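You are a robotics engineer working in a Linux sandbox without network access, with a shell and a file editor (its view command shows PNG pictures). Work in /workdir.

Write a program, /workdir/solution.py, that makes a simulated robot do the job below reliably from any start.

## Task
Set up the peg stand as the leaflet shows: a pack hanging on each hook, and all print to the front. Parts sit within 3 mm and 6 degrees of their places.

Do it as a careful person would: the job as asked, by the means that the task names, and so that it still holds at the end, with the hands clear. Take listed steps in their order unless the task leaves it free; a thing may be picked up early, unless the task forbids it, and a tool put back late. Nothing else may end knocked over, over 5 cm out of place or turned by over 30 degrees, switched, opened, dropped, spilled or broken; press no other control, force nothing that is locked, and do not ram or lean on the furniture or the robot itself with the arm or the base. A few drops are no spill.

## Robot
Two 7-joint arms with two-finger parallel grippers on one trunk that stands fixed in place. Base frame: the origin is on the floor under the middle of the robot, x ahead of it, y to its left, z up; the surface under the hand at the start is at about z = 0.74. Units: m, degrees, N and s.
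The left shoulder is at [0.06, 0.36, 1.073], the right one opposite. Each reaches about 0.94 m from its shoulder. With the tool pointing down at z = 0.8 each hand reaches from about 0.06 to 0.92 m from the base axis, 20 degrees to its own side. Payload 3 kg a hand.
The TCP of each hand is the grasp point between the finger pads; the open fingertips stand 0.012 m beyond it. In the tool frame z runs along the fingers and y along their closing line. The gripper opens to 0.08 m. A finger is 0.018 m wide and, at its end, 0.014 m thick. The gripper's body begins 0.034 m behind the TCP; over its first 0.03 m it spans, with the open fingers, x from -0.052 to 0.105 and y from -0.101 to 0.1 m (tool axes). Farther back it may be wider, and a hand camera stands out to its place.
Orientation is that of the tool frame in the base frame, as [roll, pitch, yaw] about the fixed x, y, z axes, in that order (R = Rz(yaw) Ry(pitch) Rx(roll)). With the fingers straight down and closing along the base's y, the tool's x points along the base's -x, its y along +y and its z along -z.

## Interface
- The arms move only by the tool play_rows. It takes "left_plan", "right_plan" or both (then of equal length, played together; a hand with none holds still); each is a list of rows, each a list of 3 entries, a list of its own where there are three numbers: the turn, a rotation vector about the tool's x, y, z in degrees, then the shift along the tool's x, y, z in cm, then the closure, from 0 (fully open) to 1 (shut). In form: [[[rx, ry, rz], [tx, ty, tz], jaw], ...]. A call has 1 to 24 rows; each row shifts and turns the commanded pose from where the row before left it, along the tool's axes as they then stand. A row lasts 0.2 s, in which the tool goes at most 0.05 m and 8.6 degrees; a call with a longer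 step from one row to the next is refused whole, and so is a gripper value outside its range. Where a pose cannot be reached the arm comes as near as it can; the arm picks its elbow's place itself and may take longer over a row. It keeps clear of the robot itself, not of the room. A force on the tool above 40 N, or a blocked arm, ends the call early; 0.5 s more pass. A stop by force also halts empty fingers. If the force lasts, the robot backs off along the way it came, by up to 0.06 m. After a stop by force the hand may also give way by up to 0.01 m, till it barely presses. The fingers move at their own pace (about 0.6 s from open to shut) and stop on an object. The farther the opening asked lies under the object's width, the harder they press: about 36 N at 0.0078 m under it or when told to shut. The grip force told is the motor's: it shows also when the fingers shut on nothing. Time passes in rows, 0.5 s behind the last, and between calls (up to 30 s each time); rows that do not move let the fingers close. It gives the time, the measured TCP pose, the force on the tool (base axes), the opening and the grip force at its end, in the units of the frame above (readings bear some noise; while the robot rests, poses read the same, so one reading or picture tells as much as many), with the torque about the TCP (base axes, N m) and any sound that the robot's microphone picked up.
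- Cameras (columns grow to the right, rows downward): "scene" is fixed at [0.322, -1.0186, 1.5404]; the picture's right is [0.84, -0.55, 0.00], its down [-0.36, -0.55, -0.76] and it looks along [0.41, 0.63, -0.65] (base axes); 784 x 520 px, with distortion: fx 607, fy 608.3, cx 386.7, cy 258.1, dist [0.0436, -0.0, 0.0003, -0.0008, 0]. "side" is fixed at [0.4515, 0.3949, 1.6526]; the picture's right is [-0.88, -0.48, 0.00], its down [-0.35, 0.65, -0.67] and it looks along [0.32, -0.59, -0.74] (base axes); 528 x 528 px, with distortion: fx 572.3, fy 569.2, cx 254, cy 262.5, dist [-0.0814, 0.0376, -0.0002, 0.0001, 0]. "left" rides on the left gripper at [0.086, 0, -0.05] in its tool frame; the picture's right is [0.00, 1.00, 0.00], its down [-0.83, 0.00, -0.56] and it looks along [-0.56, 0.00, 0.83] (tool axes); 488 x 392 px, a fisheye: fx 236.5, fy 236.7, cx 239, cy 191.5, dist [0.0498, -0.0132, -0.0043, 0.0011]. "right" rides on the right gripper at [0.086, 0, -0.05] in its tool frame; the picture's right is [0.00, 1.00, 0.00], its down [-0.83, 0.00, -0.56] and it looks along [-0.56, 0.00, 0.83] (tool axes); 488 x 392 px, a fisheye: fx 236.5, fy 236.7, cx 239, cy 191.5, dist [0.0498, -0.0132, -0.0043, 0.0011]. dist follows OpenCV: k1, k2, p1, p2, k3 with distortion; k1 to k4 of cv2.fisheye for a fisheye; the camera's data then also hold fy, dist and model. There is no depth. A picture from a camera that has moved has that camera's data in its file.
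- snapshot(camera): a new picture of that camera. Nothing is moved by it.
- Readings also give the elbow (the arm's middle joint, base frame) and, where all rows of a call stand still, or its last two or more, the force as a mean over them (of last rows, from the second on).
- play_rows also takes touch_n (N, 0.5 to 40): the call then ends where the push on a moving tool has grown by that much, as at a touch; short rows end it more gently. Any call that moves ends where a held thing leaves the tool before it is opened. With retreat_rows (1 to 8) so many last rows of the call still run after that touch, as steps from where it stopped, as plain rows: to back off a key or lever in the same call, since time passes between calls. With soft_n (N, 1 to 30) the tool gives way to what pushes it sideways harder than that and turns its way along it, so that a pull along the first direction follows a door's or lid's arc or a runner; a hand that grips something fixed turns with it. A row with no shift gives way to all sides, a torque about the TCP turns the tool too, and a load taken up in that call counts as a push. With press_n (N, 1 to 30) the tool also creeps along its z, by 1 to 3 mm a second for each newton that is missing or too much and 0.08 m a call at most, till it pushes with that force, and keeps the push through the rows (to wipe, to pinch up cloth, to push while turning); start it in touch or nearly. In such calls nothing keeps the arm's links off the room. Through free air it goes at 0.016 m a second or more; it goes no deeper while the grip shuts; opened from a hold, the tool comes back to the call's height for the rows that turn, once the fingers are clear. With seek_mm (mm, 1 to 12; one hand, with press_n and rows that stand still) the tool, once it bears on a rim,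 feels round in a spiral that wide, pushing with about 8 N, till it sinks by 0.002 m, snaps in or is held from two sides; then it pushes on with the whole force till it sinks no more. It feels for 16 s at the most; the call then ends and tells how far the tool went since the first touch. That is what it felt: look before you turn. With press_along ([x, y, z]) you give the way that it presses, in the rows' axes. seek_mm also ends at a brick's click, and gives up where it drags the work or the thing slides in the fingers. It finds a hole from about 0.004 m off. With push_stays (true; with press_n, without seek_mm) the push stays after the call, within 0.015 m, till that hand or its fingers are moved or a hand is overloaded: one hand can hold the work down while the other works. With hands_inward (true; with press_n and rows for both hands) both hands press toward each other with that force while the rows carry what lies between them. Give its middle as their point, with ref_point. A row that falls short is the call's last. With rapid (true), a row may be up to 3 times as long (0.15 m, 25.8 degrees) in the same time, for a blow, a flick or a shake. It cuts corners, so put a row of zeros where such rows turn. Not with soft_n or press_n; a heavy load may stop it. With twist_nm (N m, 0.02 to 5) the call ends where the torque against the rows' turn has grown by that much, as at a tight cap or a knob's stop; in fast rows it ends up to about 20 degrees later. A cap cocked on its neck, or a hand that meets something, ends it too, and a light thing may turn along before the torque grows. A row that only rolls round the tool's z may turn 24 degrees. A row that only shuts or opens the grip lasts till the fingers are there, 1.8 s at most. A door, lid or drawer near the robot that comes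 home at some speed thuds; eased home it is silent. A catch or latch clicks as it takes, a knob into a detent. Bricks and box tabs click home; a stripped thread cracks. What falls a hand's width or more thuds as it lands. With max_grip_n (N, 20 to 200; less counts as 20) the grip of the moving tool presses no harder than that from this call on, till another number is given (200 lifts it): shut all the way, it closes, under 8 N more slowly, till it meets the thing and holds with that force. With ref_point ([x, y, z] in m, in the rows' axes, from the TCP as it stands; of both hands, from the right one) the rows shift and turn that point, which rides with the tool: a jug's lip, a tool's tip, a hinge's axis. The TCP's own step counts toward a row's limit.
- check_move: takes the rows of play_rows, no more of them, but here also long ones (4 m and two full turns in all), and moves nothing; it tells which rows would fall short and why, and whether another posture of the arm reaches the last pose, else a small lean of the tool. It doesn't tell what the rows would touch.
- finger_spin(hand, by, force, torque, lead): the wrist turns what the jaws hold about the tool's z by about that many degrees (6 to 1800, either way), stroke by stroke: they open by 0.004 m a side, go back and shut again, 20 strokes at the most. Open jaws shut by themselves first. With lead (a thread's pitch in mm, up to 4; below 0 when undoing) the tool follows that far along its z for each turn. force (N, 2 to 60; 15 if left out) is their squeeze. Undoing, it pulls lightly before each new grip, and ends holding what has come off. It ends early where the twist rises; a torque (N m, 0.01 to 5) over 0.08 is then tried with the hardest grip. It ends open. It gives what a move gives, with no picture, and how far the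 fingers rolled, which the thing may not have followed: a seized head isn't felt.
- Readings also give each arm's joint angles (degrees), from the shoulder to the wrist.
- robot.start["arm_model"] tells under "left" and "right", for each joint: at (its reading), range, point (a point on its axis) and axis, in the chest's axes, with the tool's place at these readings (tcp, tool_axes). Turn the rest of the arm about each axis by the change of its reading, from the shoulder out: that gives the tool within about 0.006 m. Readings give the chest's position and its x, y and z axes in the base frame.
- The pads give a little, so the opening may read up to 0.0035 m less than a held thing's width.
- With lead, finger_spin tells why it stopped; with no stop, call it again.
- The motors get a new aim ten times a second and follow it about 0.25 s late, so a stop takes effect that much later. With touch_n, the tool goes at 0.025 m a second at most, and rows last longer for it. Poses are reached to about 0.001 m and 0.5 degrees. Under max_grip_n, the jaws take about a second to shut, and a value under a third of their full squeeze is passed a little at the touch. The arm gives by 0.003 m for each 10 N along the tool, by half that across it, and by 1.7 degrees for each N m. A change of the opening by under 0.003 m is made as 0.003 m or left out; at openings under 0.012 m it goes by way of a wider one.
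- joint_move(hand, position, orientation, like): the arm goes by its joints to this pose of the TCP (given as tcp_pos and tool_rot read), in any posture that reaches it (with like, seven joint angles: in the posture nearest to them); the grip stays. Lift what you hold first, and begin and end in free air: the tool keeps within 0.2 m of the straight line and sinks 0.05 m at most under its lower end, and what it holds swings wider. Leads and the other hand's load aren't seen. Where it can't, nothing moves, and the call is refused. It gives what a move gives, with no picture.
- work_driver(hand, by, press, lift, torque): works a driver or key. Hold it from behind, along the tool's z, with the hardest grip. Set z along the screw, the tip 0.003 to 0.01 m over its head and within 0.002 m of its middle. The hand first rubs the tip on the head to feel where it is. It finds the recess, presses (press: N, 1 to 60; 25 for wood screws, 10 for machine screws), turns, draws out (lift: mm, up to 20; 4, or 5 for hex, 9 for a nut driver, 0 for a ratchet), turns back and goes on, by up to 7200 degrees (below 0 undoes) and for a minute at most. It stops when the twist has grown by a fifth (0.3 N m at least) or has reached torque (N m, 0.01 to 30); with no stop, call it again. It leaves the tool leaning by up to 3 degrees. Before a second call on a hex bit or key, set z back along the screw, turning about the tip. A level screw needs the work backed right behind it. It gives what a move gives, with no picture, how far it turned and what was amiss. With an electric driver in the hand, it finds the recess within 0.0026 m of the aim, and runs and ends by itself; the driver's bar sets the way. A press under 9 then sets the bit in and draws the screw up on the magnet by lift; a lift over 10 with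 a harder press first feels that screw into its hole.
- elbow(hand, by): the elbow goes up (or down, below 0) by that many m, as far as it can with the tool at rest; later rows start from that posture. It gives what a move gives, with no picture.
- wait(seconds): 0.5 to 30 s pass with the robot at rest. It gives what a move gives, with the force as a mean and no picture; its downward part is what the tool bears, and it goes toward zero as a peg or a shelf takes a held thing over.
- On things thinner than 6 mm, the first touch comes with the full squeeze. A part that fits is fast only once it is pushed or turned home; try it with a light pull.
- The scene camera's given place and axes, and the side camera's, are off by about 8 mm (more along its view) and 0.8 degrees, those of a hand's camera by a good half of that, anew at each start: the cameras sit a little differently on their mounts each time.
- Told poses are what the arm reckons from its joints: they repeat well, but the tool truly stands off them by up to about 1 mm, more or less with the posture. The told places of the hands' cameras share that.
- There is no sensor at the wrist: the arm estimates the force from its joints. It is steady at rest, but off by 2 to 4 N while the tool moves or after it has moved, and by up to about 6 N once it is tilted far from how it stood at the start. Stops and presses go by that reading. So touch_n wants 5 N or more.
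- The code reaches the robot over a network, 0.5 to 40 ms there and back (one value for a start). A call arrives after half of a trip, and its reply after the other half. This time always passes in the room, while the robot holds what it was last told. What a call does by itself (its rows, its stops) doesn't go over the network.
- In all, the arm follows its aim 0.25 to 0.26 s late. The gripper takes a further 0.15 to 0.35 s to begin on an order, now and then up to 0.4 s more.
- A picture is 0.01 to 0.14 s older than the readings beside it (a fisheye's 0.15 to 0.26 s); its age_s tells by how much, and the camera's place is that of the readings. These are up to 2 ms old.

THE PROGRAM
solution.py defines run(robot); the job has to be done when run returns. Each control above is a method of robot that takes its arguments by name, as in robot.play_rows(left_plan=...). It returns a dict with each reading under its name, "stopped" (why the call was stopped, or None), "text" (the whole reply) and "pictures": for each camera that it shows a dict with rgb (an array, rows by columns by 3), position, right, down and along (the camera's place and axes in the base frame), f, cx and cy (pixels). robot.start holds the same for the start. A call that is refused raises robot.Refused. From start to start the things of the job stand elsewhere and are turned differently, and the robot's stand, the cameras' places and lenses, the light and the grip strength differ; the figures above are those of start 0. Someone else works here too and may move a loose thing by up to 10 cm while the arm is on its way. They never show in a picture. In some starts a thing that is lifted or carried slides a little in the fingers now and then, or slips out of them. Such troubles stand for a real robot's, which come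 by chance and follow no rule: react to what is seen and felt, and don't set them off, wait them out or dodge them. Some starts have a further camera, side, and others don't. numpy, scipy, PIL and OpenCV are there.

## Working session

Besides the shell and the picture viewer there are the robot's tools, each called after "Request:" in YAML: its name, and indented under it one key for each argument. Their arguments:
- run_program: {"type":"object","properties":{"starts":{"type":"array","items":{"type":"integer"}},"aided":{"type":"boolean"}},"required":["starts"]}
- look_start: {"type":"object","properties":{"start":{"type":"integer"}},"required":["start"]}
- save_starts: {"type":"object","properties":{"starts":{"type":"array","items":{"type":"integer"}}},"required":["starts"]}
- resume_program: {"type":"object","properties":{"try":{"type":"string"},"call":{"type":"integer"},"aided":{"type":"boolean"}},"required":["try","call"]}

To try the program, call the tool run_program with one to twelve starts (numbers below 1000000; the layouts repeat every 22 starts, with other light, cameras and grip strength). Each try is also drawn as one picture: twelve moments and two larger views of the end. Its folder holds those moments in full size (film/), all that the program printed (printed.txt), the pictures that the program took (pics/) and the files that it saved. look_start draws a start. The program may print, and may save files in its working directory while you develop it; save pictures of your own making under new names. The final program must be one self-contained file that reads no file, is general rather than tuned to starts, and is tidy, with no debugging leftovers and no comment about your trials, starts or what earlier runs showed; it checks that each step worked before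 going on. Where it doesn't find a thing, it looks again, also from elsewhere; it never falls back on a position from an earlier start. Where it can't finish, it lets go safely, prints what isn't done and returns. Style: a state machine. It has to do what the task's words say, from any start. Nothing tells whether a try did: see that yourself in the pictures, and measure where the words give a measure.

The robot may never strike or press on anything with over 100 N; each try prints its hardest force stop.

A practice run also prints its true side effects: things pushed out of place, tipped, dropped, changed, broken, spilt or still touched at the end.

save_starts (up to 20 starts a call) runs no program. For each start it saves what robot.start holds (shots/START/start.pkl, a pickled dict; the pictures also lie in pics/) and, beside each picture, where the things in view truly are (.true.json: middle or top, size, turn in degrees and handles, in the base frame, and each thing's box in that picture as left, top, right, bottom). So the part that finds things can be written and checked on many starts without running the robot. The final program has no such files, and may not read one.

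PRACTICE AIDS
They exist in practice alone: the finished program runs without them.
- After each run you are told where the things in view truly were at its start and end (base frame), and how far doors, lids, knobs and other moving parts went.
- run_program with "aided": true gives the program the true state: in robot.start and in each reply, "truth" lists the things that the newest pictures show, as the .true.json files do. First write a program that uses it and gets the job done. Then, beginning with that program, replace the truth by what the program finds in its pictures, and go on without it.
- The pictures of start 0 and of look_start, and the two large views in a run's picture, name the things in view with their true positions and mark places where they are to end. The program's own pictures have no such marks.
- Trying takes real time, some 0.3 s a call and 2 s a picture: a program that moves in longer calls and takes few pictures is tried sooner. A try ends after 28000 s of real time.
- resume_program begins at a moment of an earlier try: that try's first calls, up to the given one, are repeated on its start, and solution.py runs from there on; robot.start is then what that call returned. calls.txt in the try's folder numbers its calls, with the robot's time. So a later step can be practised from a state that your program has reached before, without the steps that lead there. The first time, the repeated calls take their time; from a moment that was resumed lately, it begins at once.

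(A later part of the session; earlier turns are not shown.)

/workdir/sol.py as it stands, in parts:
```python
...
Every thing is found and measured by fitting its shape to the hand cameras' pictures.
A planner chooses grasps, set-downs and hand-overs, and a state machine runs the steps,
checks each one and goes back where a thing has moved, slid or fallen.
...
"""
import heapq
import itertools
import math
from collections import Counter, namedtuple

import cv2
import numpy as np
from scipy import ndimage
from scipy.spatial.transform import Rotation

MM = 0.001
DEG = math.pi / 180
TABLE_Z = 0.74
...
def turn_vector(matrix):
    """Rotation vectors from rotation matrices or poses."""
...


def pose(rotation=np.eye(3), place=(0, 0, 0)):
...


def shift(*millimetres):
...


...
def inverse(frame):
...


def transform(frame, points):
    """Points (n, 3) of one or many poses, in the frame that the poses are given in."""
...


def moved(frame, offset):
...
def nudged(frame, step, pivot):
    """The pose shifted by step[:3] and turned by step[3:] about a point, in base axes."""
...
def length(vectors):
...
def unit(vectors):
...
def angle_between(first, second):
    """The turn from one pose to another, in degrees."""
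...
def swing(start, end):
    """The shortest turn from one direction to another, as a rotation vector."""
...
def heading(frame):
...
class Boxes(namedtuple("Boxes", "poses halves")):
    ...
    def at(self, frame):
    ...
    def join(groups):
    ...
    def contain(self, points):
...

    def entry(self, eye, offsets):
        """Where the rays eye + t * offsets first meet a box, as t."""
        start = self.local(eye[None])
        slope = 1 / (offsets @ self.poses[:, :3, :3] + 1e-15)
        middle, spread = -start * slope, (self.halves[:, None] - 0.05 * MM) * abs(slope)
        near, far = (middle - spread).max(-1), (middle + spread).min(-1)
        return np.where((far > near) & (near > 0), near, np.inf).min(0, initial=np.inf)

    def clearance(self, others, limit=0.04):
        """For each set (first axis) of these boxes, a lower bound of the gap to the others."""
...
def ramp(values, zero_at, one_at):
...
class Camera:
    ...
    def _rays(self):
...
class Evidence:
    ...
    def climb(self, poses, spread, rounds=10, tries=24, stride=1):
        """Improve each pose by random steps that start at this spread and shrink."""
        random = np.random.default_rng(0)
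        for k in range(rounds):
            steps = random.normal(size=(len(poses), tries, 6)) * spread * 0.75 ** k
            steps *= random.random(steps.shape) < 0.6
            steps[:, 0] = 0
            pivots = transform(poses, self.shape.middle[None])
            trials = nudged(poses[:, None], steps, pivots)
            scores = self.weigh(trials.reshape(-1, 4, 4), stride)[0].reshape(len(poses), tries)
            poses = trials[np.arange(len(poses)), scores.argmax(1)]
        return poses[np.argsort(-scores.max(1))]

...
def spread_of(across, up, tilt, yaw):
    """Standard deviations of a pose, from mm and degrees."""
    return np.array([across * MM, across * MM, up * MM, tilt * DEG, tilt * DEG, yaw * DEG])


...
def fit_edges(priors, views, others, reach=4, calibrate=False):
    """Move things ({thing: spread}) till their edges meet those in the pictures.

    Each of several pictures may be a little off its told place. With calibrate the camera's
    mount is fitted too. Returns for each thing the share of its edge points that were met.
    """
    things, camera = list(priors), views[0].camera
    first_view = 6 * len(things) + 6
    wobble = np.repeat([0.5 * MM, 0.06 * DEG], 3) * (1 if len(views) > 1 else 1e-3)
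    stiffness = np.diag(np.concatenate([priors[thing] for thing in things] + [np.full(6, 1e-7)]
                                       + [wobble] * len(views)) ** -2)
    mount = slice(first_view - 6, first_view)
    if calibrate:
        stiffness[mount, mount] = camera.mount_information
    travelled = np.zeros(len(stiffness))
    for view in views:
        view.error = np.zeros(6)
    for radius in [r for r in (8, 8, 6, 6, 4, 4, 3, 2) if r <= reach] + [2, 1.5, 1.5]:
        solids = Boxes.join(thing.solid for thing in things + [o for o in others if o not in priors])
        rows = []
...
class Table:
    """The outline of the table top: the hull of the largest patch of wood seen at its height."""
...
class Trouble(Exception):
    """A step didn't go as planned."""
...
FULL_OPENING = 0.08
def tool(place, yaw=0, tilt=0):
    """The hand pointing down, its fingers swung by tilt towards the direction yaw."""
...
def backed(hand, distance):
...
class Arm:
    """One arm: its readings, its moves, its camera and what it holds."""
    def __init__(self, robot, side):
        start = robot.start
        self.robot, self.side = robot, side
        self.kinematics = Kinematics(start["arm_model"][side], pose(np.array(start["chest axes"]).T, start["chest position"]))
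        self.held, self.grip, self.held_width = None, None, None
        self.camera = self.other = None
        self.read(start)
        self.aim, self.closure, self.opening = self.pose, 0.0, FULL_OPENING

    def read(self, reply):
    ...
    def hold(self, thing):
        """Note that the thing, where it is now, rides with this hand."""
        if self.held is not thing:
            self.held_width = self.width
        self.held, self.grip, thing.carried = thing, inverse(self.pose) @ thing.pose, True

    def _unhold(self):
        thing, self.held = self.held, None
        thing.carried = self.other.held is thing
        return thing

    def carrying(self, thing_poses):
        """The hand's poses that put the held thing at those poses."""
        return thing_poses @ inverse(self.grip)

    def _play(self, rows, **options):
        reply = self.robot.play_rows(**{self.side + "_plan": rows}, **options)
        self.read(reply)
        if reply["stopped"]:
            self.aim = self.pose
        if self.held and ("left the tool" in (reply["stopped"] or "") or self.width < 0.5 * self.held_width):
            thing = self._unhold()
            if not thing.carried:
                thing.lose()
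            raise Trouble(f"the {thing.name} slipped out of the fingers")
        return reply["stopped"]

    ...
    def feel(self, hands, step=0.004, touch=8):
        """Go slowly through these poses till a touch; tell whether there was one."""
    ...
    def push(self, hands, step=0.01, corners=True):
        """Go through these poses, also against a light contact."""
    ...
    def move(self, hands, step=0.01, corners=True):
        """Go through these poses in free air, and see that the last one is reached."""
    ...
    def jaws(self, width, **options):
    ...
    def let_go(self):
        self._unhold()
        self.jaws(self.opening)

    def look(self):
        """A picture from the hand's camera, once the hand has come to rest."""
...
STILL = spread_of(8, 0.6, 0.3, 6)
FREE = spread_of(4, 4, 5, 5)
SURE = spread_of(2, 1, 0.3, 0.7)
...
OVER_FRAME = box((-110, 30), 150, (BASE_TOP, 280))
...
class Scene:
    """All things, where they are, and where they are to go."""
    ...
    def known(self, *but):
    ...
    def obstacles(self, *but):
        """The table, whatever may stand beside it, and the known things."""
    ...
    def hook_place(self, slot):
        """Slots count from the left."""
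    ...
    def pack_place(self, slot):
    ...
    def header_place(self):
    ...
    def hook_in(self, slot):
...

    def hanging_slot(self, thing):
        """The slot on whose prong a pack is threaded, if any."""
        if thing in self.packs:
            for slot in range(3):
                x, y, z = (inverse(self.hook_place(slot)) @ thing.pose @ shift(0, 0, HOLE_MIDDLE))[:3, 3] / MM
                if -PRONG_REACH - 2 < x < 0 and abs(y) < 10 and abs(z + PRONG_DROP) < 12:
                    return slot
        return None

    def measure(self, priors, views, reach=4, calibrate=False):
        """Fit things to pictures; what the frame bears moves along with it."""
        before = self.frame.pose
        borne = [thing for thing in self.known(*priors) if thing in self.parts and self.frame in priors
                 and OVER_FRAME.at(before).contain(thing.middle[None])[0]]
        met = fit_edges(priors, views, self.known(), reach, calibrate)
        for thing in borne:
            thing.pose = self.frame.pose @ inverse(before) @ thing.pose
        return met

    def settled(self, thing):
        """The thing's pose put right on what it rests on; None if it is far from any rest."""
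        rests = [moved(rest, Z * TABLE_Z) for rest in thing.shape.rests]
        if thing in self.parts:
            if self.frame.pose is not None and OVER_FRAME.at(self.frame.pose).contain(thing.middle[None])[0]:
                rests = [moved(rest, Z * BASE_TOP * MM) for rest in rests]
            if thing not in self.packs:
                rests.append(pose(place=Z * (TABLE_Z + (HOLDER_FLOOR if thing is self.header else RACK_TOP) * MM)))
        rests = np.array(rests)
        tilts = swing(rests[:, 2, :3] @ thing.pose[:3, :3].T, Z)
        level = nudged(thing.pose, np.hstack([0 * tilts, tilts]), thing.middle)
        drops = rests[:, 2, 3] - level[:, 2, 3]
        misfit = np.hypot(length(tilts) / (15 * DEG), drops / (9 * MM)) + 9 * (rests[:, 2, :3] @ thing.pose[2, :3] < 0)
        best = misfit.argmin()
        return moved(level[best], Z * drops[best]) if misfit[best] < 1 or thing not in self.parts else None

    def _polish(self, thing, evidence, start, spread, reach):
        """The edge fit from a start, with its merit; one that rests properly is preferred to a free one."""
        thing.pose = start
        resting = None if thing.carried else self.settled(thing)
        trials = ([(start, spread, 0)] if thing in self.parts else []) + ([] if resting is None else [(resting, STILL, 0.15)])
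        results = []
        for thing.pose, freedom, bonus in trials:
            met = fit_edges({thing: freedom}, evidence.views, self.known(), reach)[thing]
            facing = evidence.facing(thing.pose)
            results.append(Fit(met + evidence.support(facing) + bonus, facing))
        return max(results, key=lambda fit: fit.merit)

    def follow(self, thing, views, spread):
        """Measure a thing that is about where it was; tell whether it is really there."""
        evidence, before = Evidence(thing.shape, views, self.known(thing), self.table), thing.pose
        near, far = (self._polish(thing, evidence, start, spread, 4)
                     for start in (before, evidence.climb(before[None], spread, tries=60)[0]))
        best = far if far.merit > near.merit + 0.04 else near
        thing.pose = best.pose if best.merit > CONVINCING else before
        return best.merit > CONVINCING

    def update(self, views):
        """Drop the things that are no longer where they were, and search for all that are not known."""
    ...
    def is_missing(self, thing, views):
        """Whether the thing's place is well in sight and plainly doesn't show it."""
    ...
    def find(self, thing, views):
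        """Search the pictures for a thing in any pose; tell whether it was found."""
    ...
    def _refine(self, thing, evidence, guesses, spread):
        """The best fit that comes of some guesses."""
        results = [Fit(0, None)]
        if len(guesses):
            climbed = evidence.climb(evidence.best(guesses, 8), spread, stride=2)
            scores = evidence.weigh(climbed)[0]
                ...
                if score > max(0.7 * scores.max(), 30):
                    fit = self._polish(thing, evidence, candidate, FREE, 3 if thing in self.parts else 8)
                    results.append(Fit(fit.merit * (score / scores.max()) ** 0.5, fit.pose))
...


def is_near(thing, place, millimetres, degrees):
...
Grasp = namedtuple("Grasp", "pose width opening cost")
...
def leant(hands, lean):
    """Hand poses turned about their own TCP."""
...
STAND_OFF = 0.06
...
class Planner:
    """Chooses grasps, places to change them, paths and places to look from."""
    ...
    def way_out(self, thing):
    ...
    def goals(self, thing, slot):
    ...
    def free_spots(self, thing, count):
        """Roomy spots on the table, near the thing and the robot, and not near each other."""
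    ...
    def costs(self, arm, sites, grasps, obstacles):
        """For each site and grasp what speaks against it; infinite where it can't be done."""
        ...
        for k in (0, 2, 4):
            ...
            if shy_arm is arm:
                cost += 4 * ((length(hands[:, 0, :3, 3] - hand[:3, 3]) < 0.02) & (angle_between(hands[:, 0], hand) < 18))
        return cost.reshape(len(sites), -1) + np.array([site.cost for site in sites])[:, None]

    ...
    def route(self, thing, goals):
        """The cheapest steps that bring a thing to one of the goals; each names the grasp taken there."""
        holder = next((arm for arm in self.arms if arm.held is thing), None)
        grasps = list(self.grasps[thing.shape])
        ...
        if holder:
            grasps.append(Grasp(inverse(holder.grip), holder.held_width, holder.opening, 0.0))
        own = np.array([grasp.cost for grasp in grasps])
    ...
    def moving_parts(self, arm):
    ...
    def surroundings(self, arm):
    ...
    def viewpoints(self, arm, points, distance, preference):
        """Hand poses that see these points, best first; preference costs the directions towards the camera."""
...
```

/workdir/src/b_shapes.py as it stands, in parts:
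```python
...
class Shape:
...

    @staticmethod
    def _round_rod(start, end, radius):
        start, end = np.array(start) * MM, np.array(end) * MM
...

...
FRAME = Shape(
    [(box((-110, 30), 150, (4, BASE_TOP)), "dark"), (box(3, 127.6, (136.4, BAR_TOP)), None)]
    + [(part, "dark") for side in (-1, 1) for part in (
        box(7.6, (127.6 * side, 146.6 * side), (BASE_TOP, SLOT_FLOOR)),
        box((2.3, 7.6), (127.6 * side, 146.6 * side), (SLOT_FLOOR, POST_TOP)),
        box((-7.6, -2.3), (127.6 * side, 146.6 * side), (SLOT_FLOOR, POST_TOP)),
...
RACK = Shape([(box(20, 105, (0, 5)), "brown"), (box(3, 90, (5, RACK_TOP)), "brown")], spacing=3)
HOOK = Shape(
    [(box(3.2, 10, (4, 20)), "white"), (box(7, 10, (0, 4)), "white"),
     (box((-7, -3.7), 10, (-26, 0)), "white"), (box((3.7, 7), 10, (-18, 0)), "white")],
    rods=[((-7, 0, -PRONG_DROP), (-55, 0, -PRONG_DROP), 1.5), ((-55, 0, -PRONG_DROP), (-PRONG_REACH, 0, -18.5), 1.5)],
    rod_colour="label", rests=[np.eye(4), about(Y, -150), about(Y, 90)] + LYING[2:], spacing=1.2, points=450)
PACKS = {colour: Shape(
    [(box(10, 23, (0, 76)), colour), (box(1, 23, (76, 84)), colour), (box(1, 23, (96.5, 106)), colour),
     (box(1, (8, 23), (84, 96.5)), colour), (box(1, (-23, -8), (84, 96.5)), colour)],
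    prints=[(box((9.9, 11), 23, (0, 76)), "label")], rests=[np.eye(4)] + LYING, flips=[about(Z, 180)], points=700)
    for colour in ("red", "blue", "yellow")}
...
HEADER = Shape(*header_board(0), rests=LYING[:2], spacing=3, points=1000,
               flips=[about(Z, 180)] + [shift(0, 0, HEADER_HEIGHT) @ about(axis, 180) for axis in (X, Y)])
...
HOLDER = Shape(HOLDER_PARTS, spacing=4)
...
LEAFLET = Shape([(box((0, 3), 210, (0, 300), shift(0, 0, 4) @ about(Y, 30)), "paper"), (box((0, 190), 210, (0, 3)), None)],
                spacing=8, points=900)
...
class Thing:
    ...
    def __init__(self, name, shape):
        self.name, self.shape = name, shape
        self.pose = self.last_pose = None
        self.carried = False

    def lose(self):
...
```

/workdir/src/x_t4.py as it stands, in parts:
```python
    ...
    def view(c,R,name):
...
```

```bash
cd /workdir && python3 - <<'E'
import re
p='src/a_geometry.py'; s=open(p).read()
s=s.replace("import heapq\n","").replace("from collections import Counter, namedtuple\n","from collections import Counter, namedtuple\nfrom enum import Enum\n").replace("from scipy import ndimage\n","from scipy import ndimage\nfrom scipy.linalg import block_diag\n")
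open(p,'w').write(s)
p='src/c_vision.py'; s=open(p).read()
s=s.replace('''            steps = random.normal(size=(len(poses), tries, 6)) * spread * 0.75 ** k
            steps *= random.random(steps.shape) < 0.6
''','''            size = len(poses), tries, 6
            steps = (random.normal(size=size) * (random.random(size) < 0.6)) @ spread.T * 0.75 ** k
''')
s=s.replace('''    """Standard deviations of a pose, from mm and degrees."""
    return np.array([''','''    """How uncertain a pose is (the root of its covariance), from mm and degrees."""
    return np.diag([''')
s=s.replace('''    stiffness = np.diag(np.concatenate([priors[thing] for thing in things] + [np.full(6, 1e-7)]
                                       + [wobble] * len(views)) ** -2)
''','''    spreads = list(priors.values()) + [np.eye(6) * 1e-7] + [np.diag(wobble)] * len(views)
    stiffness = block_diag(*(np.linalg.inv(spread @ spread.T) for spread in spreads))
''')
open(p,'w').write(s)
p='src/b_shapes.py'; s=open(p).read()
s=s.replace("        self.pose = self.last_pose = None\n        self.carried = False\n","        self.pose = self.last_pose = self.carrier = None\n")
open(p,'w').write(s)
p='src/d_arm.py'; s=open(p).read()
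s=s.replace("self.held, self.grip, thing.carried = thing, inverse(self.pose) @ thing.pose, True","self.held, self.grip, thing.carrier = thing, inverse(self.pose) @ thing.pose, self")
s=s.replace("thing.carried = self.other.held is thing","thing.carrier = self.other if self.other.held is thing else None").replace("if not thing.carried:","if not thing.carrier:")
s=s.replace('''    def carrying(self''','''    def clamped(self, frame):
        """The nearest pose of the held thing that lies flat between the pads."""
        meant, closing, tcp = frame @ self.grasp.pose, self.pose[:3, 1], self.pose[:3, 3]
        flat = nudged(frame, np.r_[0, 0, 0, swing(meant[:3, 1], closing)], tcp)
        return moved(flat, closing * (closing @ (tcp - (flat @ self.grasp.pose)[:3, 3])))

    @property
    def slack(self):
        """How far the held thing may have moved: it slides and turns between the pads."""
        axes = self.pose[:3, :3]
        return block_diag(axes * [4 * MM, 0.7 * MM, 4 * MM], axes * [0.3 * DEG, 5 * DEG, 0.3 * DEG])

    def carrying(self''')
s=s.replace("self.held, self.grip, self.held_width = None, None, None","self.held = self.grasp = self.grip = self.held_width = None")
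s=s.replace("self.aim, self.closure, self.opening = self.pose, 0.0, FULL_OPENING","self.aim, self.closure = self.pose, 0.0").replace("self.jaws(self.opening)","self.jaws(self.grasp.opening)")
open(p,'w').write(s)
p='src/f_planner.py'; s=open(p).read()
s=s.replace("holder = next((arm for arm in self.arms if arm.held is thing), None)","holder = thing.carrier")
s=s.replace("grasps.append(Grasp(inverse(holder.grip), holder.held_width, holder.opening, 0.0))","grasps.append(holder.grasp._replace(pose=inverse(holder.grip)))")
s=s.replace("holder","carrier").replace("scene.carrier","scene.holder")
open(p,'w').write(s)
p='src/e_scene.py'; s=open(p).read()
s=s.replace(".carried",".carrier")
s=s.replace('''        resting = None if thing.carrier else self.settled(thing)
        trials = ([(start, spread, 0)] if thing in self.parts else []) + ([] if resting is None else [(resting, STILL, 0.15)])
''','''        resting, slack = (thing.carrier.clamped(start), thing.carrier.slack) if thing.carrier else (self.settled(thing), STILL)
        trials = ([(start, FREE, 0)] if thing in self.parts else []) + ([] if resting is None else [(resting, slack, 0.15)])
''').replace("def _polish(self, thing, evidence, start, spread, reach):","def _polish(self, thing, evidence, start, reach):")
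s=s.replace("self._polish(thing, evidence, start, spread, 4)","self._polish(thing, evidence, start, 4)").replace("self._polish(thing, evidence, candidate, FREE, 3 if","self._polish(thing, evidence, candidate, 3 if")
open(p,'w').write(s)
E
cat > src/g_skills.py <<'E'


# ---------------------------------------------------------------- skills

PARKED = {"left": tool((0.42, 0.33, 1.10)), "right": tool((0.42, -0.5, 1.10))}
SURVEY_POSTS = {
    "right": [tool((0.55, -0.30, 1.07), 0, -5), tool((0.58, 0.07, 1.05), 15), tool((0.73, -0.13, 1.11), -70),
              tool((0.56, -0.63, 1.05), -5, -5), tool((0.74, -0.67, 1.09), 75)],
    "left": [tool((0.58, 0.08, 1.05), -15), tool((0.72, 0.21, 1.07), -75, 5), tool((0.68, -0.07, 1.07), 20)]}
GENTLE_GRIP, FULL_GRIP = 20, 200


class Skills:
    """The steps that the job is made of. Each checks itself and raises Trouble where it fails."""

    def __init__(self, robot):
        self.left, self.right = self.arms = Arm(robot, "left"), Arm(robot, "right")
        self.left.other, self.right.other = self.right, self.left
        self.scene = Scene()
        self.planner = Planner(self.scene, self.arms)

    # ---- getting about

    def try_travel(self, arm, goal):
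        path = [goal] if self.scene.frame.pose is None else self.planner.path(arm, goal)
        if path:
            arm.move(path, step=0.035, corners=False)
        return bool(path)

    def travel(self, arm, goal):
        if not self.try_travel(arm, goal):
            raise Trouble(f"the {arm.side} arm has no free path")

    def park(self, arm):
        if not arm.held and length(arm.pose[:3, 3] - PARKED[arm.side][:3, 3]) > 0.02:
            self.travel(arm, PARKED[arm.side])

    def withdraw(self, arm):
        """Bring the hand, with what it holds, out from among things."""
        if self.planner.moving_parts(arm).at(arm.pose).clearance(self.planner.surroundings(arm))[0] < 0.012:
            arm.feel(arm.carrying(np.array(self.planner.way_out(arm.held)[1:])) if arm.held
                     else [backed(arm.pose, STAND_OFF)], step=0.005, touch=15)

    # ---- looking

    def survey(self, offset):
        """Look over the whole table, calibrate the cameras on the frame, and find all things."""
        scene, views = self.scene, {}
        for arm in (self.right, self.left):
            self.park(arm.other)
            views[arm] = [arm.look() for post in SURVEY_POSTS[arm.side] if self.try_travel(arm, moved(post, offset))]
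        every = views[self.right] + views[self.left]
        if scene.frame.pose is None:
            scene.table = Table(every)
            if not scene.find(scene.frame, views[self.right]):
                return
            scene.frame.pose = scene.settled(scene.frame)
            scene.measure({scene.frame: spread_of(10, 0.6, 0.2, 5)}, views[self.right], 8, calibrate=True)
            scene.measure({scene.frame: spread_of(0.3, 0.3, 0.05, 0.1)}, views[self.left], 8, calibrate=True)
        scene.update(every)

    def view_of(self, arm, points, distance, preference):
        """A picture of some points from the best place that can be reached, as a list of one or none."""
        hands = self.planner.viewpoints(arm, points, distance, preference)
        return [arm.look()] if any(self.try_travel(arm, hand) for hand in hands) else []

    def look_around(self, points, distance, count):
        """Pictures of some points from different sides, by the nearer of the free hands."""
        middle = points.mean(0)
        arm = min(self.arms, key=lambda arm: length(middle - arm.kinematics.shoulder) + bool(arm.held))
        self.park(arm.other)
        views = []

        def preference(ways):
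            taken = [unit(view.frame[:3, 3] - middle) for view in views]
            return 3 * abs(ways[:, 2] - 0.75) + sum(2.5 * ramp(ways @ way, 0.5, 1) for way in taken)

        for _ in range(count):
            views += self.view_of(arm, points, distance, preference)
        return views

    def side_view(self, arm):
        """A hand sees the header that it holds edge-on, so the other hand looks at its face."""
        header = arm.held
        if header is not self.scene.header:
            return []
        return self.view_of(arm.other, transform(header.pose, header.shape.corners), 0.27,
                            lambda ways: 4 * ramp(-ways @ header.pose[:3, 0], 0.9, 0.2) + 4 * ramp(ways[:, 2], 0.5, 0.2))

    def inspect(self, arm, views=(), base=None):
        """Measure how the held thing sits in the hand, and with it the thing that it is to go on."""
        scene, thing, views = self.scene, arm.held, [arm.look(), *views]
        if not (scene.follow(thing, views, arm.slack) or scene.follow(thing, views, 4 * arm.slack)):
            raise Trouble(f"the {thing.name} can't be made out in the hand")
        if base:
            scene.measure({thing: arm.slack, base: SURE}, views)
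        arm.hold(thing)

    def align(self, arm, base, relative, views=()):
        """Bring the held thing to a pose that is given in the axes of another thing."""
        for _ in range(3):
            self.inspect(arm, views, base)
            goal = base.pose @ relative
            close = is_near(arm.held, goal, 3, 3)
            arm.move([arm.carrying(goal)])
            if close:
                return
            views = [arm.other.look() for _ in views]
        raise Trouble(f"the {arm.held.name} keeps moving in the hand")

    # ---- taking

    def grasp(self, thing, step):
        """Come round a thing, looking again on the way, and shut the fingers on it."""
        arm, grasp, planned = step.arm, step.grasp, thing.pose
        giver_views = [thing.carrier.look()] if thing.carrier else []

        def hand():
            return leant(thing.pose @ grasp.pose, step.site.lean)

        def look_again():
            if not self.scene.follow(thing, [arm.look()] + giver_views, thing.carrier.slack if thing.carrier else STILL):
                if not thing.carrier:
                    thing.lose()
                raise Trouble(f"the {thing.name} is not where it was")
            if thing.carrier:
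                thing.carrier.hold(thing)
            if not is_near(thing, planned, 10, 10):
                raise Trouble(f"the {thing.name} has moved")

        arm.grasp = grasp
        arm.jaws(grasp.opening)
        self.travel(arm, backed(hand(), STAND_OFF))
        for here, there in ((STAND_OFF, 0.025), (0.025, 0)):
            look_again()
            arm.move([backed(hand(), here)])
            if arm.feel([backed(hand(), there)], step=0.005) and length(arm.pose[:3, 3] - hand()[:3, 3]) > 3 * MM:
                raise Trouble(f"the fingers met something on the way to the {thing.name}")
        look_again()
        arm.push([hand()])
        askew = angle_between(step.site.lean, np.eye(3)) > 1
        delicate = thing in self.scene.packs or grasp.width > 0.06 or askew
        arm.jaws(0, max_grip_n=GENTLE_GRIP if delicate else FULL_GRIP)
        if not max(grasp.width - 5 * MM, 0.6 * MM) < arm.width < grasp.width + 4 * MM:
            arm.jaws(grasp.opening)
            raise Trouble(f"the fingers didn't get hold of the {thing.name}")
        arm.hold(thing)

    def pick(self, thing, step):
        arm = step.arm
        self.park(arm.other)
        self.grasp(thing, step)
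        start = arm.aim
        way = [moved(start, place[:3, 3] - thing.pose[:3, 3]) for place in self.planner.way_out(thing)[1:]]
        if arm.feel(way, step=0.004, touch=14):
            arm.feel([start])
            arm.let_go()
            raise Trouble(f"the {thing.name} is stuck")
        thing.pose = arm.clamped(thing.pose)
        if thing is self.scene.header and arm.grasp.width < 0.06:
            arm.hold(thing)
            arm.jaws(0, max_grip_n=FULL_GRIP)
        arm.hold(thing)
        self.inspect(arm)

    def hand_over(self, thing, step):
        giver, taker = thing.carrier, step.arm
        self.park(taker)
        self.travel(giver, giver.carrying(step.site.way[0]))
        self.inspect(giver, self.side_view(giver))
        if not is_near(thing, step.site.way[0], 8, 5):
            raise Trouble(f"the {thing.name} has slid in the fingers")
        self.grasp(thing, step)
        self.release(giver)
        self.inspect(taker)

    # ---- putting

    def release(self, arm):
        arm.let_go()
        arm.feel([backed(arm.aim, STAND_OFF)], step=0.005, touch=15)

    def put(self, thing, site):
        """Bring the held thing to a site, let go there and draw back."""
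        arm, scene = thing.carrier, self.scene
        base = scene.rack if site.kind == "rack" else scene.frame
        way, grip = inverse(base.pose) @ np.array(site.way), arm.grip
        self.park(arm.other)
        self.travel(arm, arm.carrying(site.way[-1]))
        views = self.side_view(arm)
        self.inspect(arm, views)
        if length(arm.grip[:3, 3] - grip[:3, 3]) > 2 * MM or angle_between(arm.grip, grip) > 3:
            if not self.planner.can_put(arm, site):
                raise Trouble(f"the {thing.name} has slid in the fingers")
        if site.kind == "table":
            self.set_down(arm, site.way)
        elif site.kind == "prong":
            self.hang_pack(arm, way)
        elif site.kind == "posts":
            self.insert_header(arm, way, views)
        else:
            self.seat_hook(arm, base, way)
        self.release(arm)
        return arm

    def set_down(self, arm, way):
        arm.move([arm.carrying(way[-1]), arm.carrying(moved(way[0], 12 * MM * Z))])
        arm.feel([arm.carrying(moved(way[0], -1.5 * MM * Z))], step=0.002, touch=6)
        if arm.held.pose[2, 3] - way[0][2, 3] > 5 * MM:
            raise Trouble(f"the {arm.held.name} came down on something")

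    def seat_hook(self, arm, base, way):
        """Hook the longer front plate over the edge first, draw it up to the edge, then go down."""
        hook, seat, correction = arm.held, way[0], np.zeros(3)
        studs = iter([1.3, -2.6, 3.8, -5])

        def place(x, height):
            return seat @ shift(*correction + [x, 0, height])

        def lower(x, height):
            return arm.feel([arm.carrying(base.pose @ place(x, height))], step=0.002, touch=6)

        for _ in range(5):
            self.align(arm, base, place(-1.5, 34))
            if not lower(-1.5, 22):
                self.align(arm, base, place(0.2, 22))
                lower(0.2, -1.5)
            height = (inverse(base.pose @ seat) @ hook.pose)[2, 3] / MM
            if height < 2.5:
                return
            correction += [-1.2, 0, 0] if height > 22 else [0.8, 0, 0] if height > 12 else [0, next(studs, 0), 0]
            arm.push([moved(arm.aim, (34 - height) * MM * Z)])
        raise Trouble("the hook doesn't go down on its seat")

    def hang_pack(self, arm, way):
        frame = self.scene.frame
        self.align(arm, frame, way[-1])
        if arm.feel(arm.carrying(frame.pose @ way[-2:0:-1]), step=0.005):
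            raise Trouble(f"the {arm.held.name} caught on the hook")
        self.align(arm, frame, way[1])
        arm.feel([arm.carrying(frame.pose @ way[0])], step=0.002)

    def insert_header(self, arm, way, views):
        frame, header = self.scene.frame, arm.held
        self.align(arm, frame, way[-1], views)
        arm.feel([arm.carrying(frame.pose @ moved(way[0], -1.0 * MM * Z))], step=0.002, touch=6)
        if (inverse(frame.pose @ way[0]) @ header.pose)[2, 3] > 3 * MM:
            raise Trouble("the header doesn't go into its slots")

    def check(self, thing, arm):
        """See where a thing is that the hand has just let go of."""
        scene, views = self.scene, [arm.look()] + ([arm.other.look()] if thing is self.scene.header else [])
        if not scene.follow(thing, views, FREE):
            thing.lose()
            raise Trouble(f"the {thing.name} didn't stay where it was put")
        if scene.is_over_frame(thing):
            scene.measure({thing: FREE, scene.frame: SURE}, views)

    def examine(self, things, distance, count):
        """Measure things again from several sides."""
        scene = self.scene
        views = self.look_around(np.concatenate([transform(thing.pose, thing.shape.corners[::3]) for thing in things]),
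                                 distance, count)
        if views:
            scene.measure({scene.frame: 3 * SURE}, views, 6)
            for thing in things:
                if not scene.follow(thing, views, FREE) and scene.is_missing(thing, views):
                    thing.lose()
            scene.measure({thing: FREE / 3 for thing in things if thing.pose is not None} | {scene.frame: SURE}, views, 3)
        return bool(views)

    def search(self, thing, radius):
        """Look for a lost thing round the place where it was last."""
        middle = transform(thing.last_pose, thing.shape.middle[None])[0] * [1, 1, 0] + (TABLE_Z + 0.03) * Z
        ring = radius * np.array([X, -X, Y, -Y, 0 * Z])
        views = self.look_around(middle + ring, 0.15 + 1.2 * radius, 3)
        if views:
            self.scene.update(views)
E
cat > src/h_main.py <<'E'


# ---------------------------------------------------------------- the state machine

State = Enum("State", "SURVEY CHOOSE SEARCH PLAN PICK HAND_OVER PUT CHECK REVIEW RECOVER GIVE_UP FINISH DONE")
Task = namedtuple("Task", "thing slot")

SURVEY_OFFSETS = np.array([[0, 0, 0], [-0.05, 0.06, 0.02], [0.02, -0.06, 0.03], [-0.09, 0, 0]])
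SEARCH_RADII = (0.09, 0.18)
MOST_TROUBLES = 12
MOST_PLANS = 40


class Job:
    """Runs the skills in the leaflet's order. Each handler returns the next state."""

    def __init__(self, robot):
        self.robot = robot
        self.skills = Skills(robot)
        self.scene, self.planner = self.skills.scene, self.skills.planner
        self.task = self.step = self.putter = None
        self.counts = Counter()

    def run(self, state=State.SURVEY):
        while state is not State.DONE:
            try:
                state = getattr(self, state.name.lower())()
            except (Trouble, self.robot.Refused) as trouble:
                print(f"{state.name}: {trouble}")
                state = self.after_trouble(state)

    def after_trouble(self, state):
        if state in (State.PICK, State.HAND_OVER, State.PUT):
            self.planner.shun(self.task.thing, self.step)
        if state is State.FINISH:
            return State.DONE
        if state is State.GIVE_UP:
            return State.FINISH
        return State.RECOVER if self.count("trouble") <= MOST_TROUBLES else State.GIVE_UP

    def count(self, what):
        """How often this has now happened in the present task."""
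        self.counts[what, self.task] += 1
        return self.counts[what, self.task]

    def open_tasks(self):
        """What is not in its place: the hooks from the right, the packs from the left, the header."""
        scene, tasks = self.scene, []
        hung = [is_near(pack, scene.pack_place(slot), 3, 6) and not pack.carrier for slot, pack in enumerate(scene.packs)]
        spare = [hook for hook in scene.hooks if hook not in map(scene.hook_in, range(3))]
        for slot in (2, 1, 0):
            if not scene.hook_in(slot) and all(scene.hanging_slot(pack) != slot for pack in scene.known()):
                spare.sort(key=lambda hook: -1 if hook.carrier else np.inf if hook.pose is None
                           else length(hook.middle - scene.hook_place(slot)[:3, 3]))
                tasks.append(Task(spare.pop(0), slot))
        tasks += [Task(pack, slot) for slot, pack in enumerate(scene.packs) if not hung[slot]]
        if scene.header.carrier or not is_near(scene.header, scene.header_place(), 3, 6):
            tasks.append(Task(scene.header, None))
        return tasks

    # ---- states

    def survey(self):
        done = self.count("survey") - 1
        if done == len(SURVEY_OFFSETS):
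            return State.GIVE_UP
        self.skills.survey(SURVEY_OFFSETS[done])
        return State.SURVEY if self.scene.frame.pose is None else State.CHOOSE

    def choose(self):
        if self.scene.frame.pose is None:
            return State.SURVEY
        tasks = self.open_tasks()
        if not tasks:
            return State.REVIEW
        self.task = next((task for task in tasks if task.thing.carrier), tasks[0])
        return State.SEARCH if self.task.thing.pose is None or not self.task.thing.carrier and self.newly_lost() else State.PLAN

    def newly_lost(self):
        return [thing for thing in self.scene.things
                if thing.pose is None and thing.last_pose is not None and self.counts[thing] < len(SEARCH_RADII)]

    def search(self):
        for thing in self.newly_lost():
            self.counts[thing] += 1
            self.skills.search(thing, SEARCH_RADII[self.counts[thing] - 1])
            if thing.pose is not None:
                self.counts[thing] = 0
            return State.CHOOSE
        return State.SURVEY

    def plan(self):
        if self.count("plan") > MOST_PLANS:
            return State.GIVE_UP
        thing = self.task.thing
        steps = self.planner.route(thing, self.planner.goals(*self.task))
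        if not steps:
            raise Trouble(f"there is no way to put the {thing.name} in its place")
        self.step = steps[0]
        return {"origin": State.PICK, "hand-over": State.HAND_OVER}.get(self.step.site.kind, State.PUT)

    def pick(self):
        self.skills.pick(self.task.thing, self.step)
        return State.PLAN

    def hand_over(self):
        self.skills.hand_over(self.task.thing, self.step)
        return State.PLAN

    def put(self):
        self.putter = self.skills.put(self.task.thing, self.step.site)
        return State.CHECK

    def check(self):
        thing = self.task.thing
        self.skills.check(thing, self.putter)
        if self.step.grasp is None and thing in [task.thing for task in self.open_tasks()]:
            self.skills.examine([thing], 0.18, 2)
        return State.CHOOSE

    def review(self):
        if not self.skills.examine([part for part in self.scene.parts if part.pose is not None], 0.27, 2):
            raise Trouble("there is no place to look at the stand from")
        return State.CHOOSE if self.open_tasks() else State.FINISH

    def recover(self):
        for arm in self.skills.arms:
            if self.scene.frame.pose is not None:
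                self.skills.withdraw(arm)
        thing = self.task and self.task.thing
        if thing and thing.carrier:
            self.skills.inspect(thing.carrier)
        elif thing and thing.pose is not None:
            self.skills.examine([thing], 0.2, 2)
        return State.CHOOSE

    def give_up(self):
        for arm in self.skills.arms:
            if arm.held:
                self.skills.lay_aside(arm)
        return State.FINISH

    def finish(self):
        if self.scene.frame.pose is None:
            print("Not done: the frame was not found.")
        elif self.open_tasks():
            print("Not in place:", ", ".join(task.thing.name for task in self.open_tasks()))
        else:
            print("The stand is set up.")
        for arm in self.skills.arms:
            self.skills.park(arm)
        return State.DONE


def run(robot):
    Job(robot).run()
E
python3 - <<'E'
p='/workdir/src/f_planner.py'; s=open(p).read()
s=s.replace('''    @staticmethod
    def hands_clash''','''    def can_put(self, arm, site):
        """Whether the held thing, as it now sits in the hand, can be put there."""
        grasp = arm.grasp._replace(pose=inverse(arm.grip))
        return np.isfinite(self.costs(arm, [site], [grasp], self.scene.obstacles(arm.held))[0, 0])

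    def shun(self, thing, step):
        """Make the hand poses of a failed step dearer, so that another way is tried."""
        if step.site.kind in ("origin", "hand-over"):
            self.shunned.append((step.arm, leant(step.site.way[0] @ step.grasp.pose, step.site.lean)))
        if step.site.kind != "origin" and thing.carrier:
            self.shunned.append((thing.carrier, thing.carrier.carrying(step.site.way[0])))

    @staticmethod
    def hands_clash''').replace("cost += 4 * ((length(hands","cost += 2 * ((length(hands")
open(p,'w').write(s)
p='/workdir/src/e_scene.py'; s=open(p).read()
s=s.replace('''        borne = [thing for thing in self.known(*priors) if thing in self.parts and self.frame in priors
                 and OVER_FRAME.at(before).contain(thing.middle[None])[0]]
''','''        borne = [thing for thing in self.known(*priors) if self.is_over_frame(thing) and not thing.carrier]
''').replace("            if self.frame.pose is not None and OVER_FRAME.at(self.frame.pose).contain(thing.middle[None])[0]:\n","            if self.is_over_frame(thing):\n")
s=s.replace('''    def hanging_slot''','''    def is_over_frame(self, thing):
        return thing in self.parts and OVER_FRAME.at(self.frame.pose).contain(thing.middle[None])[0]

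    def hanging_slot''')
open(p,'w').write(s)
p='/workdir/src/g_skills.py'; s=open(p).read()
s=s.replace('''    def check(self''','''    def lay_aside(self, arm):
        """Put the held thing on a free spot of the table, as it is held, and let go."""
        thing = arm.held
        self.withdraw(arm)
        for spot, _ in self.planner.free_spots(thing, 4):
            lowest = self.planner.moving_parts(arm).at(arm.pose).lowest()
            hand = moved(arm.pose, spot - np.r_[thing.middle[:2], lowest])
            if self.try_travel(arm, moved(hand, 0.03 * Z)):
                arm.feel([hand], step=0.003)
                return self.release(arm)
        arm.feel([moved(arm.pose, (TABLE_Z - arm.pose[2, 3]) * Z)])
        return self.release(arm)

    def check(self''')
open(p,'w').write(s)
p='/workdir/src/a_geometry.py'; s=open(p).read()
s=s.replace('''    def entry(self''','''    def lowest(self):
        return (self.poses[:, 2, 3] - (abs(self.poses[:, 2, :3]) * self.halves).sum(1)).min()

    def entry(self''')
open(p,'w').write(s)
E
cat > src/z_dev.py <<'E'


# ================================================================ development only
import pickle, time, copy, base64, zlib, traceback, sys, io
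np.set_printoptions(precision=1, suppress=True, linewidth=220)
DEV = dict(log=None, t=0.0, n=0, calls=0, truth=[], job=None, cpu=time.process_time())
PACKCOL = {'pack of hair pins': 'red', 'pack of hair ties': 'blue', 'pack of hair clips': 'yellow'}
def log(*a):
    print('%6.1f #%d' % (DEV['t'], DEV['calls']), *a, file=DEV['log']); DEV['log'].flush()
def perr(T, U):
    return np.r_[(T[:3, 3] - U[:3, 3]) * 1e3, np.degrees(turn_vector(T @ inverse(U)))].round(1)
def pstr(T):
    return 'None' if T is None else '(%.4f %.4f %.4f)' % tuple(T[:3, 3]) + str(Rotation.from_matrix(T[:3, :3]).as_euler('xyz', degrees=True).round(1))
CENTRE = {FRAME: ('peg stand frame', (-40, 0, 108)), HOOK: ('display hook', (-30, 0, -5)), HEADER: ('header board', (0, 0, 35))}
CENTRE.update({PACKS[c]: (n, (0, 0, 53)) for n, c in PACKCOL.items()})
def vs_truth(thing):
    if thing.pose is None or thing.shape not in CENTRE: return ''
    name, c = CENTRE[thing.shape]; mine = (thing.pose @ shift(*c))[:3, 3]
    ts = [t for t in DEV['truth'] if t['name'] == name]
    if not ts: return ''
    t = min(ts, key=lambda t: length(mine - t['centre']))
    return 'ERR %s yaw %.1f tilt %.1f/%s' % (((mine - t['centre']) * 1e3).round(1), (heading(thing.pose) - t['yaw'] - 90 + 180) % 360 - 180, np.degrees(np.arccos(np.clip(thing.pose[2, 2], -1, 1))), t.get('tilt'))
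class Spy:
    def __init__(s, robot): s.r = robot; s.start = robot.start; s.Refused = robot.Refused
    def play_rows(s, **k):
        r = s.r.play_rows(**k); DEV['t'] = r['t']; DEV['calls'] += 1
        side = 'left' if 'left_plan' in k else 'right'
        snd = [l for l in r['text'].split('\n') if 'sound' in l or 'thud' in l or 'heard' in l]
        if r['stopped'] or snd: log('   STOP', side, (r['stopped'] or '')[:130], 'F', r[side + '_contact_force'], snd)
        return r
    def snapshot(s, **k):
        r = s.r.snapshot(**k); DEV['calls'] += 1; DEV['truth'] = r.get('truth') or []
        return r
def wrap(cls, name, after):
    f = getattr(cls, name)
    def g(*a, **k):
        r = f(*a, **k); after(r, *a, **k); return r
    setattr(cls, name, g)
def _look(v, arm):
    DEV['n'] += 1; v.n = DEV['n']; sc = DEV['job'].scene
    pickle.dump(dict(rgb=v.rgb, hand=v.hand, parts=tuple(v.robot_parts), side=arm.side, w=arm.width, mount_error=arm.camera.mount_error, wood=arm.camera.wood, told=arm.camera.told_mount,
                     focal=arm.camera.focal, centre=arm.camera.centre, bend=arm.camera.bend, truth=DEV['truth'], poses=[t.pose for t in sc.things], held=[bool(t.carrier) for t in sc.things],
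                     grasp=arm.grasp and tuple(arm.grasp), margins=None if sc.table is None else (sc.table.margins * 200).astype(np.uint8)), open('v%03d.pkl' % v.n, 'wb'))
wrap(Arm, 'look', _look)
wrap(View, '__init__', lambda r, s, c, rgb, *a: setattr(s, 'rgb', rgb))
_pol = Scene._polish
def _polish(s, thing, ev, *a):
    r = _pol(s, thing, ev, *a); DEV.setdefault('merits', []).append(round(r.merit, 2)); return r
Scene._polish = _polish
def merits(): return DEV.pop('merits', [])
_follow = Scene.follow
def follow(s, thing, views, spread):
    b = thing.pose; r = _follow(s, thing, views, spread)
    log('   follow', thing.name, [v.n for v in views], r, merits(), 'moved', perr(thing.pose, b), vs_truth(thing)); return r
Scene.follow = follow
_measure = Scene.measure
def measure(s, priors, views, *a, **k):
    b = {t: t.pose for t in priors}; r = _measure(s, priors, views, *a, **k)
    for t in priors: log('   measure', t.name, [v.n for v in views], 'met %.2f' % r[t], 'moved', perr(t.pose, b[t]), vs_truth(t))
    return r
Scene.measure = measure
wrap(Scene, 'find', lambda r, s, t, v: log('   find', t.name, [x.n for x in v], merits(), pstr(t.pose), vs_truth(t)))
wrap(Thing, 'lose', lambda r, t: log('   LOST', t.name, pstr(t.last_pose)))
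wrap(Arm, 'jaws', lambda r, a, w, **k: log('   jaws', a.side, w, k, '->', a.width, 'F', a.force))
def _feel(r, a, hands, *x, **k): log('   feel', a.side, r, 'left', perr(a.pose, hands[-1]), 'F', a.force)
wrap(Arm, 'feel', _feel)
def _move(r, a, hands, *x, **k):
    e = perr(a.pose, hands[-1])
    if len(hands) > 2 or length(e[:3]) > 1.5: log('   move', a.side, len(hands), pstr(hands[-1]), e, 'q', np.degrees(a.joints).round().astype(int))
wrap(Arm, 'move', _move)
def gdesc(g):
    T = g.pose; return '%s%s from%s cam%s' % ('xyz'[abs(T[:3, 1]).argmax()], (T[:3, 3] * 1e3).round().astype(int), (-T[:3, 2] * 100).round().astype(int), (T[:3, 0] * 10).round().astype(int))
wrap(Planner, 'route', lambda r, *a: log('   route', 'NONE' if r is None else ' | '.join(
    '%s %s %s %s' % (s.site.kind, pstr(s.site.way[0]) if s.site.kind in ('table', 'hand-over') else 'lean%d' % round(angle_between(s.site.lean, np.eye(3))), s.arm.side, gdesc(s.grasp) if s.grasp else '') for s in r)))
SHAPES = dict(FRAME=FRAME, RACK=RACK, HOLDER=HOLDER, HOOK=HOOK, HEADER=HEADER, LEAFLET=LEAFLET, **PACKS)
class P(pickle.Pickler):
    def persistent_id(s, o):
        if isinstance(o, Spy): return 'robot'
        if isinstance(o, Shape): return [k for k, v in SHAPES.items() if v is o][0]
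        if isinstance(o, np.ndarray) and o.size > 50000 and o.dtype != np.uint8: return 'big'
        if isinstance(o, type) and o.__name__ in globals() and globals()[o.__name__] is o: return 'class:' + o.__name__
def save_state(job, name):
    g, t = job.planner.grasps, job.scene.table; job.planner.grasps = None
    if t: t.small = np.rint(t.margins * 1000).clip(0, 255).astype(np.uint8)
    f = io.BytesIO(); P(f).dump((job, DEV['n'])); job.planner.grasps = g
    open('state_%04d_%s.bin' % (DEV['calls'], name), 'wb').write(zlib.compress(f.getvalue()))
def load_state(blob, robot):
    class U(pickle.Unpickler):
        def persistent_load(s, k): return robot if k == 'robot' else None if k == 'big' else globals()[k[6:]] if k.startswith('class:') else SHAPES[k]
    job, DEV['n'] = U(io.BytesIO(zlib.decompress(blob))).load()
    job.planner.grasps = Planner(job.scene, job.skills.arms).grasps
    t = job.scene.table; t.margins = t.small / 1000.
    t.grid = np.stack(np.meshgrid([TABLE_Z], np.arange(0.2, 1.4, t.CELL), np.arange(-1.2, 0.8, t.CELL), indexing="ij"), -1)[..., [1, 2, 0]]
    for a in job.skills.arms:
        c = a.camera; c.rays = c._rays(); c.usable = (c.rays[..., 2] > math.cos(60 * DEG)) & ((c.rays @ c.told_mount[2, :3]) > 0.26)
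    return job
def spy_state(name):
    f = getattr(Job, name)
    def g(job):
        log(name.upper(), job.task and (job.task.thing.name, job.task.slot), 'cpu %.0f' % (time.process_time() - DEV['cpu']))
        if name in ('choose', 'plan', 'recover'): save_state(job, name)
        if name == 'plan' and DEV.get('at_plan'): DEV['at_plan'](job)
        try: return f(job)
        except Trouble as e: log('TROUBLE', e); raise
    setattr(Job, name, g)
for st in State:
    if st is not State.DONE: spy_state(st.name.lower())
RESUME = None
def run(robot):
    DEV['log'] = open('log.txt', 'w'); spy = Spy(robot)
    try:
        if RESUME:
            job = DEV['job'] = load_state(base64.b64decode(RESUME[0]), spy); DEV['calls'] = RESUME[2]
            job.run(State[RESUME[1].upper()])
        else:
            job = DEV['job'] = Job(spy); job.run()
        sc = job.scene
        log('END', [(t.name, perr(t.pose, p)) for t, p in [(sc.packs[k], sc.pack_place(k)) for k in range(3)] + [(sc.header, sc.header_place())] if t.pose is not None])
    except Exception:
        log(traceback.format_exc()); print(traceback.format_exc()[-600:])
E
cat > build.sh <<'E'
#!/bin/sh
# build.sh [dev [extra.py ...] | final | resume STATEFILE [extra.py ...]]
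cd /workdir; cat src/[a-h]_*.py > sol.py
m=$1; [ -n "$1" ] && shift
if [ "$m" = dev ]; then cat sol.py src/z_dev.py "$@" > solution.py
elif [ "$m" = resume ]; then f=$1; shift; cat sol.py src/z_dev.py "$@" > solution.py
  python3 -c "
import base64,sys,os
f='$f'; _,n,st=os.path.basename(f)[:-4].split('_',2)
print('RESUME = (%r, %r, %d)'%(base64.b64encode(open(f,'rb').read()).decode(),st,int(n)))" >> solution.py
elif [ "$m" = final ]; then cp sol.py solution.py; fi
E
./build.sh dev; python3 -c "import solution" && python3 t_plan.py 1 | tail -3
```

```text
 pack 0.3 origin r y([-6  0 80]) from [-0.37 -0.    0.93] cam[ 0.9 -0.   0.4] | prong[ 0.76 -0.15  0.79] r c0.0
 pack 0.2 origin r y([-4  0 81]) from [-0.12 -0.    0.99] cam[ 1.  -0.   0.1] | prong[ 0.76 -0.24  0.79] r c0.0
 head 1.4 origin l x([  0 126  64]) from [-0. -0.  1.] cam[-0.  1.  0.] | hand-over[0.62 0.1  0.91] r x([  0 -25  68]) from [-0.   -0.67  0.74] cam[-0.   0.7  0.7] | posts[ 0.8  -0.15  0.94] r c0.0
```

Request:
run_program:
  starts: [10]
  aided: true

```text
start 10: the program ran to its end; ended at 196 s after 158 calls; force stops 0; side effects: none; picture: runs/011_start10/film.png
truly, at the start (base frame, m): display hook middle [0.68, 0.115, 0.785], turned -90.0 degrees; pack of hair pins middle [0.632, -0.496, 0.793], turned -39.0 degrees; display hook middle [0.68, 0.05, 0.785], turned -90.0 degrees; pack of hair ties middle [0.564, -0.216, 0.793], turned 95.0 degrees; display hook middle [0.68, -0.015, 0.785], turned -90.0 degrees; pack of hair clips middle [0.579, -0.423, 0.793], turned -3.0 degrees; header board middle [0.845, 0.08, 0.781], turned -90.0 degrees; peg stand frame middle [0.76, -0.25, 0.848], turned -90.0 degrees
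truly, at the end (base frame, m): display hook middle [0.68, 0.115, 0.785], turned -90.0 degrees; pack of hair pins middle [0.632, -0.496, 0.793], turned -39.0 degrees; display hook middle [0.665, 0.27, 0.777], turned -89.0 degrees; pack of hair ties middle [0.564, -0.216, 0.793], turned 95.0 degrees; display hook middle [0.77, -0.335, 0.9], turned -91.0 degrees; pack of hair clips middle [0.579, -0.423, 0.793], turned -3.0 degrees; header board middle [0.845, 0.08, 0.781], turned -90.0 degrees
PICK: the hook can't be made out in the hand
RECOVER: the hook can't be made out in the hand
RECOVER: the hook can't be made out in the hand
RECOVER: the hook can't be made out in the hand
RECOVER: the hook can't be made out in the hand
RECOVER: the hook can't be made out in the hand
RECOVER: the hook can't be made out in the hand
RECOVER: the hook can't be made out in the hand
RECOVER: the hook can't be made out in the hand
RECOVER: the hook can't be made out in the hand
RECOVER: the hook can't be made out in the hand
RECOVER: the hook can't be made out in the hand
RECOVER: the hook can't be made out in the hand
Not in place: hook, hook, red pack, blue pack, yellow pack, header
```

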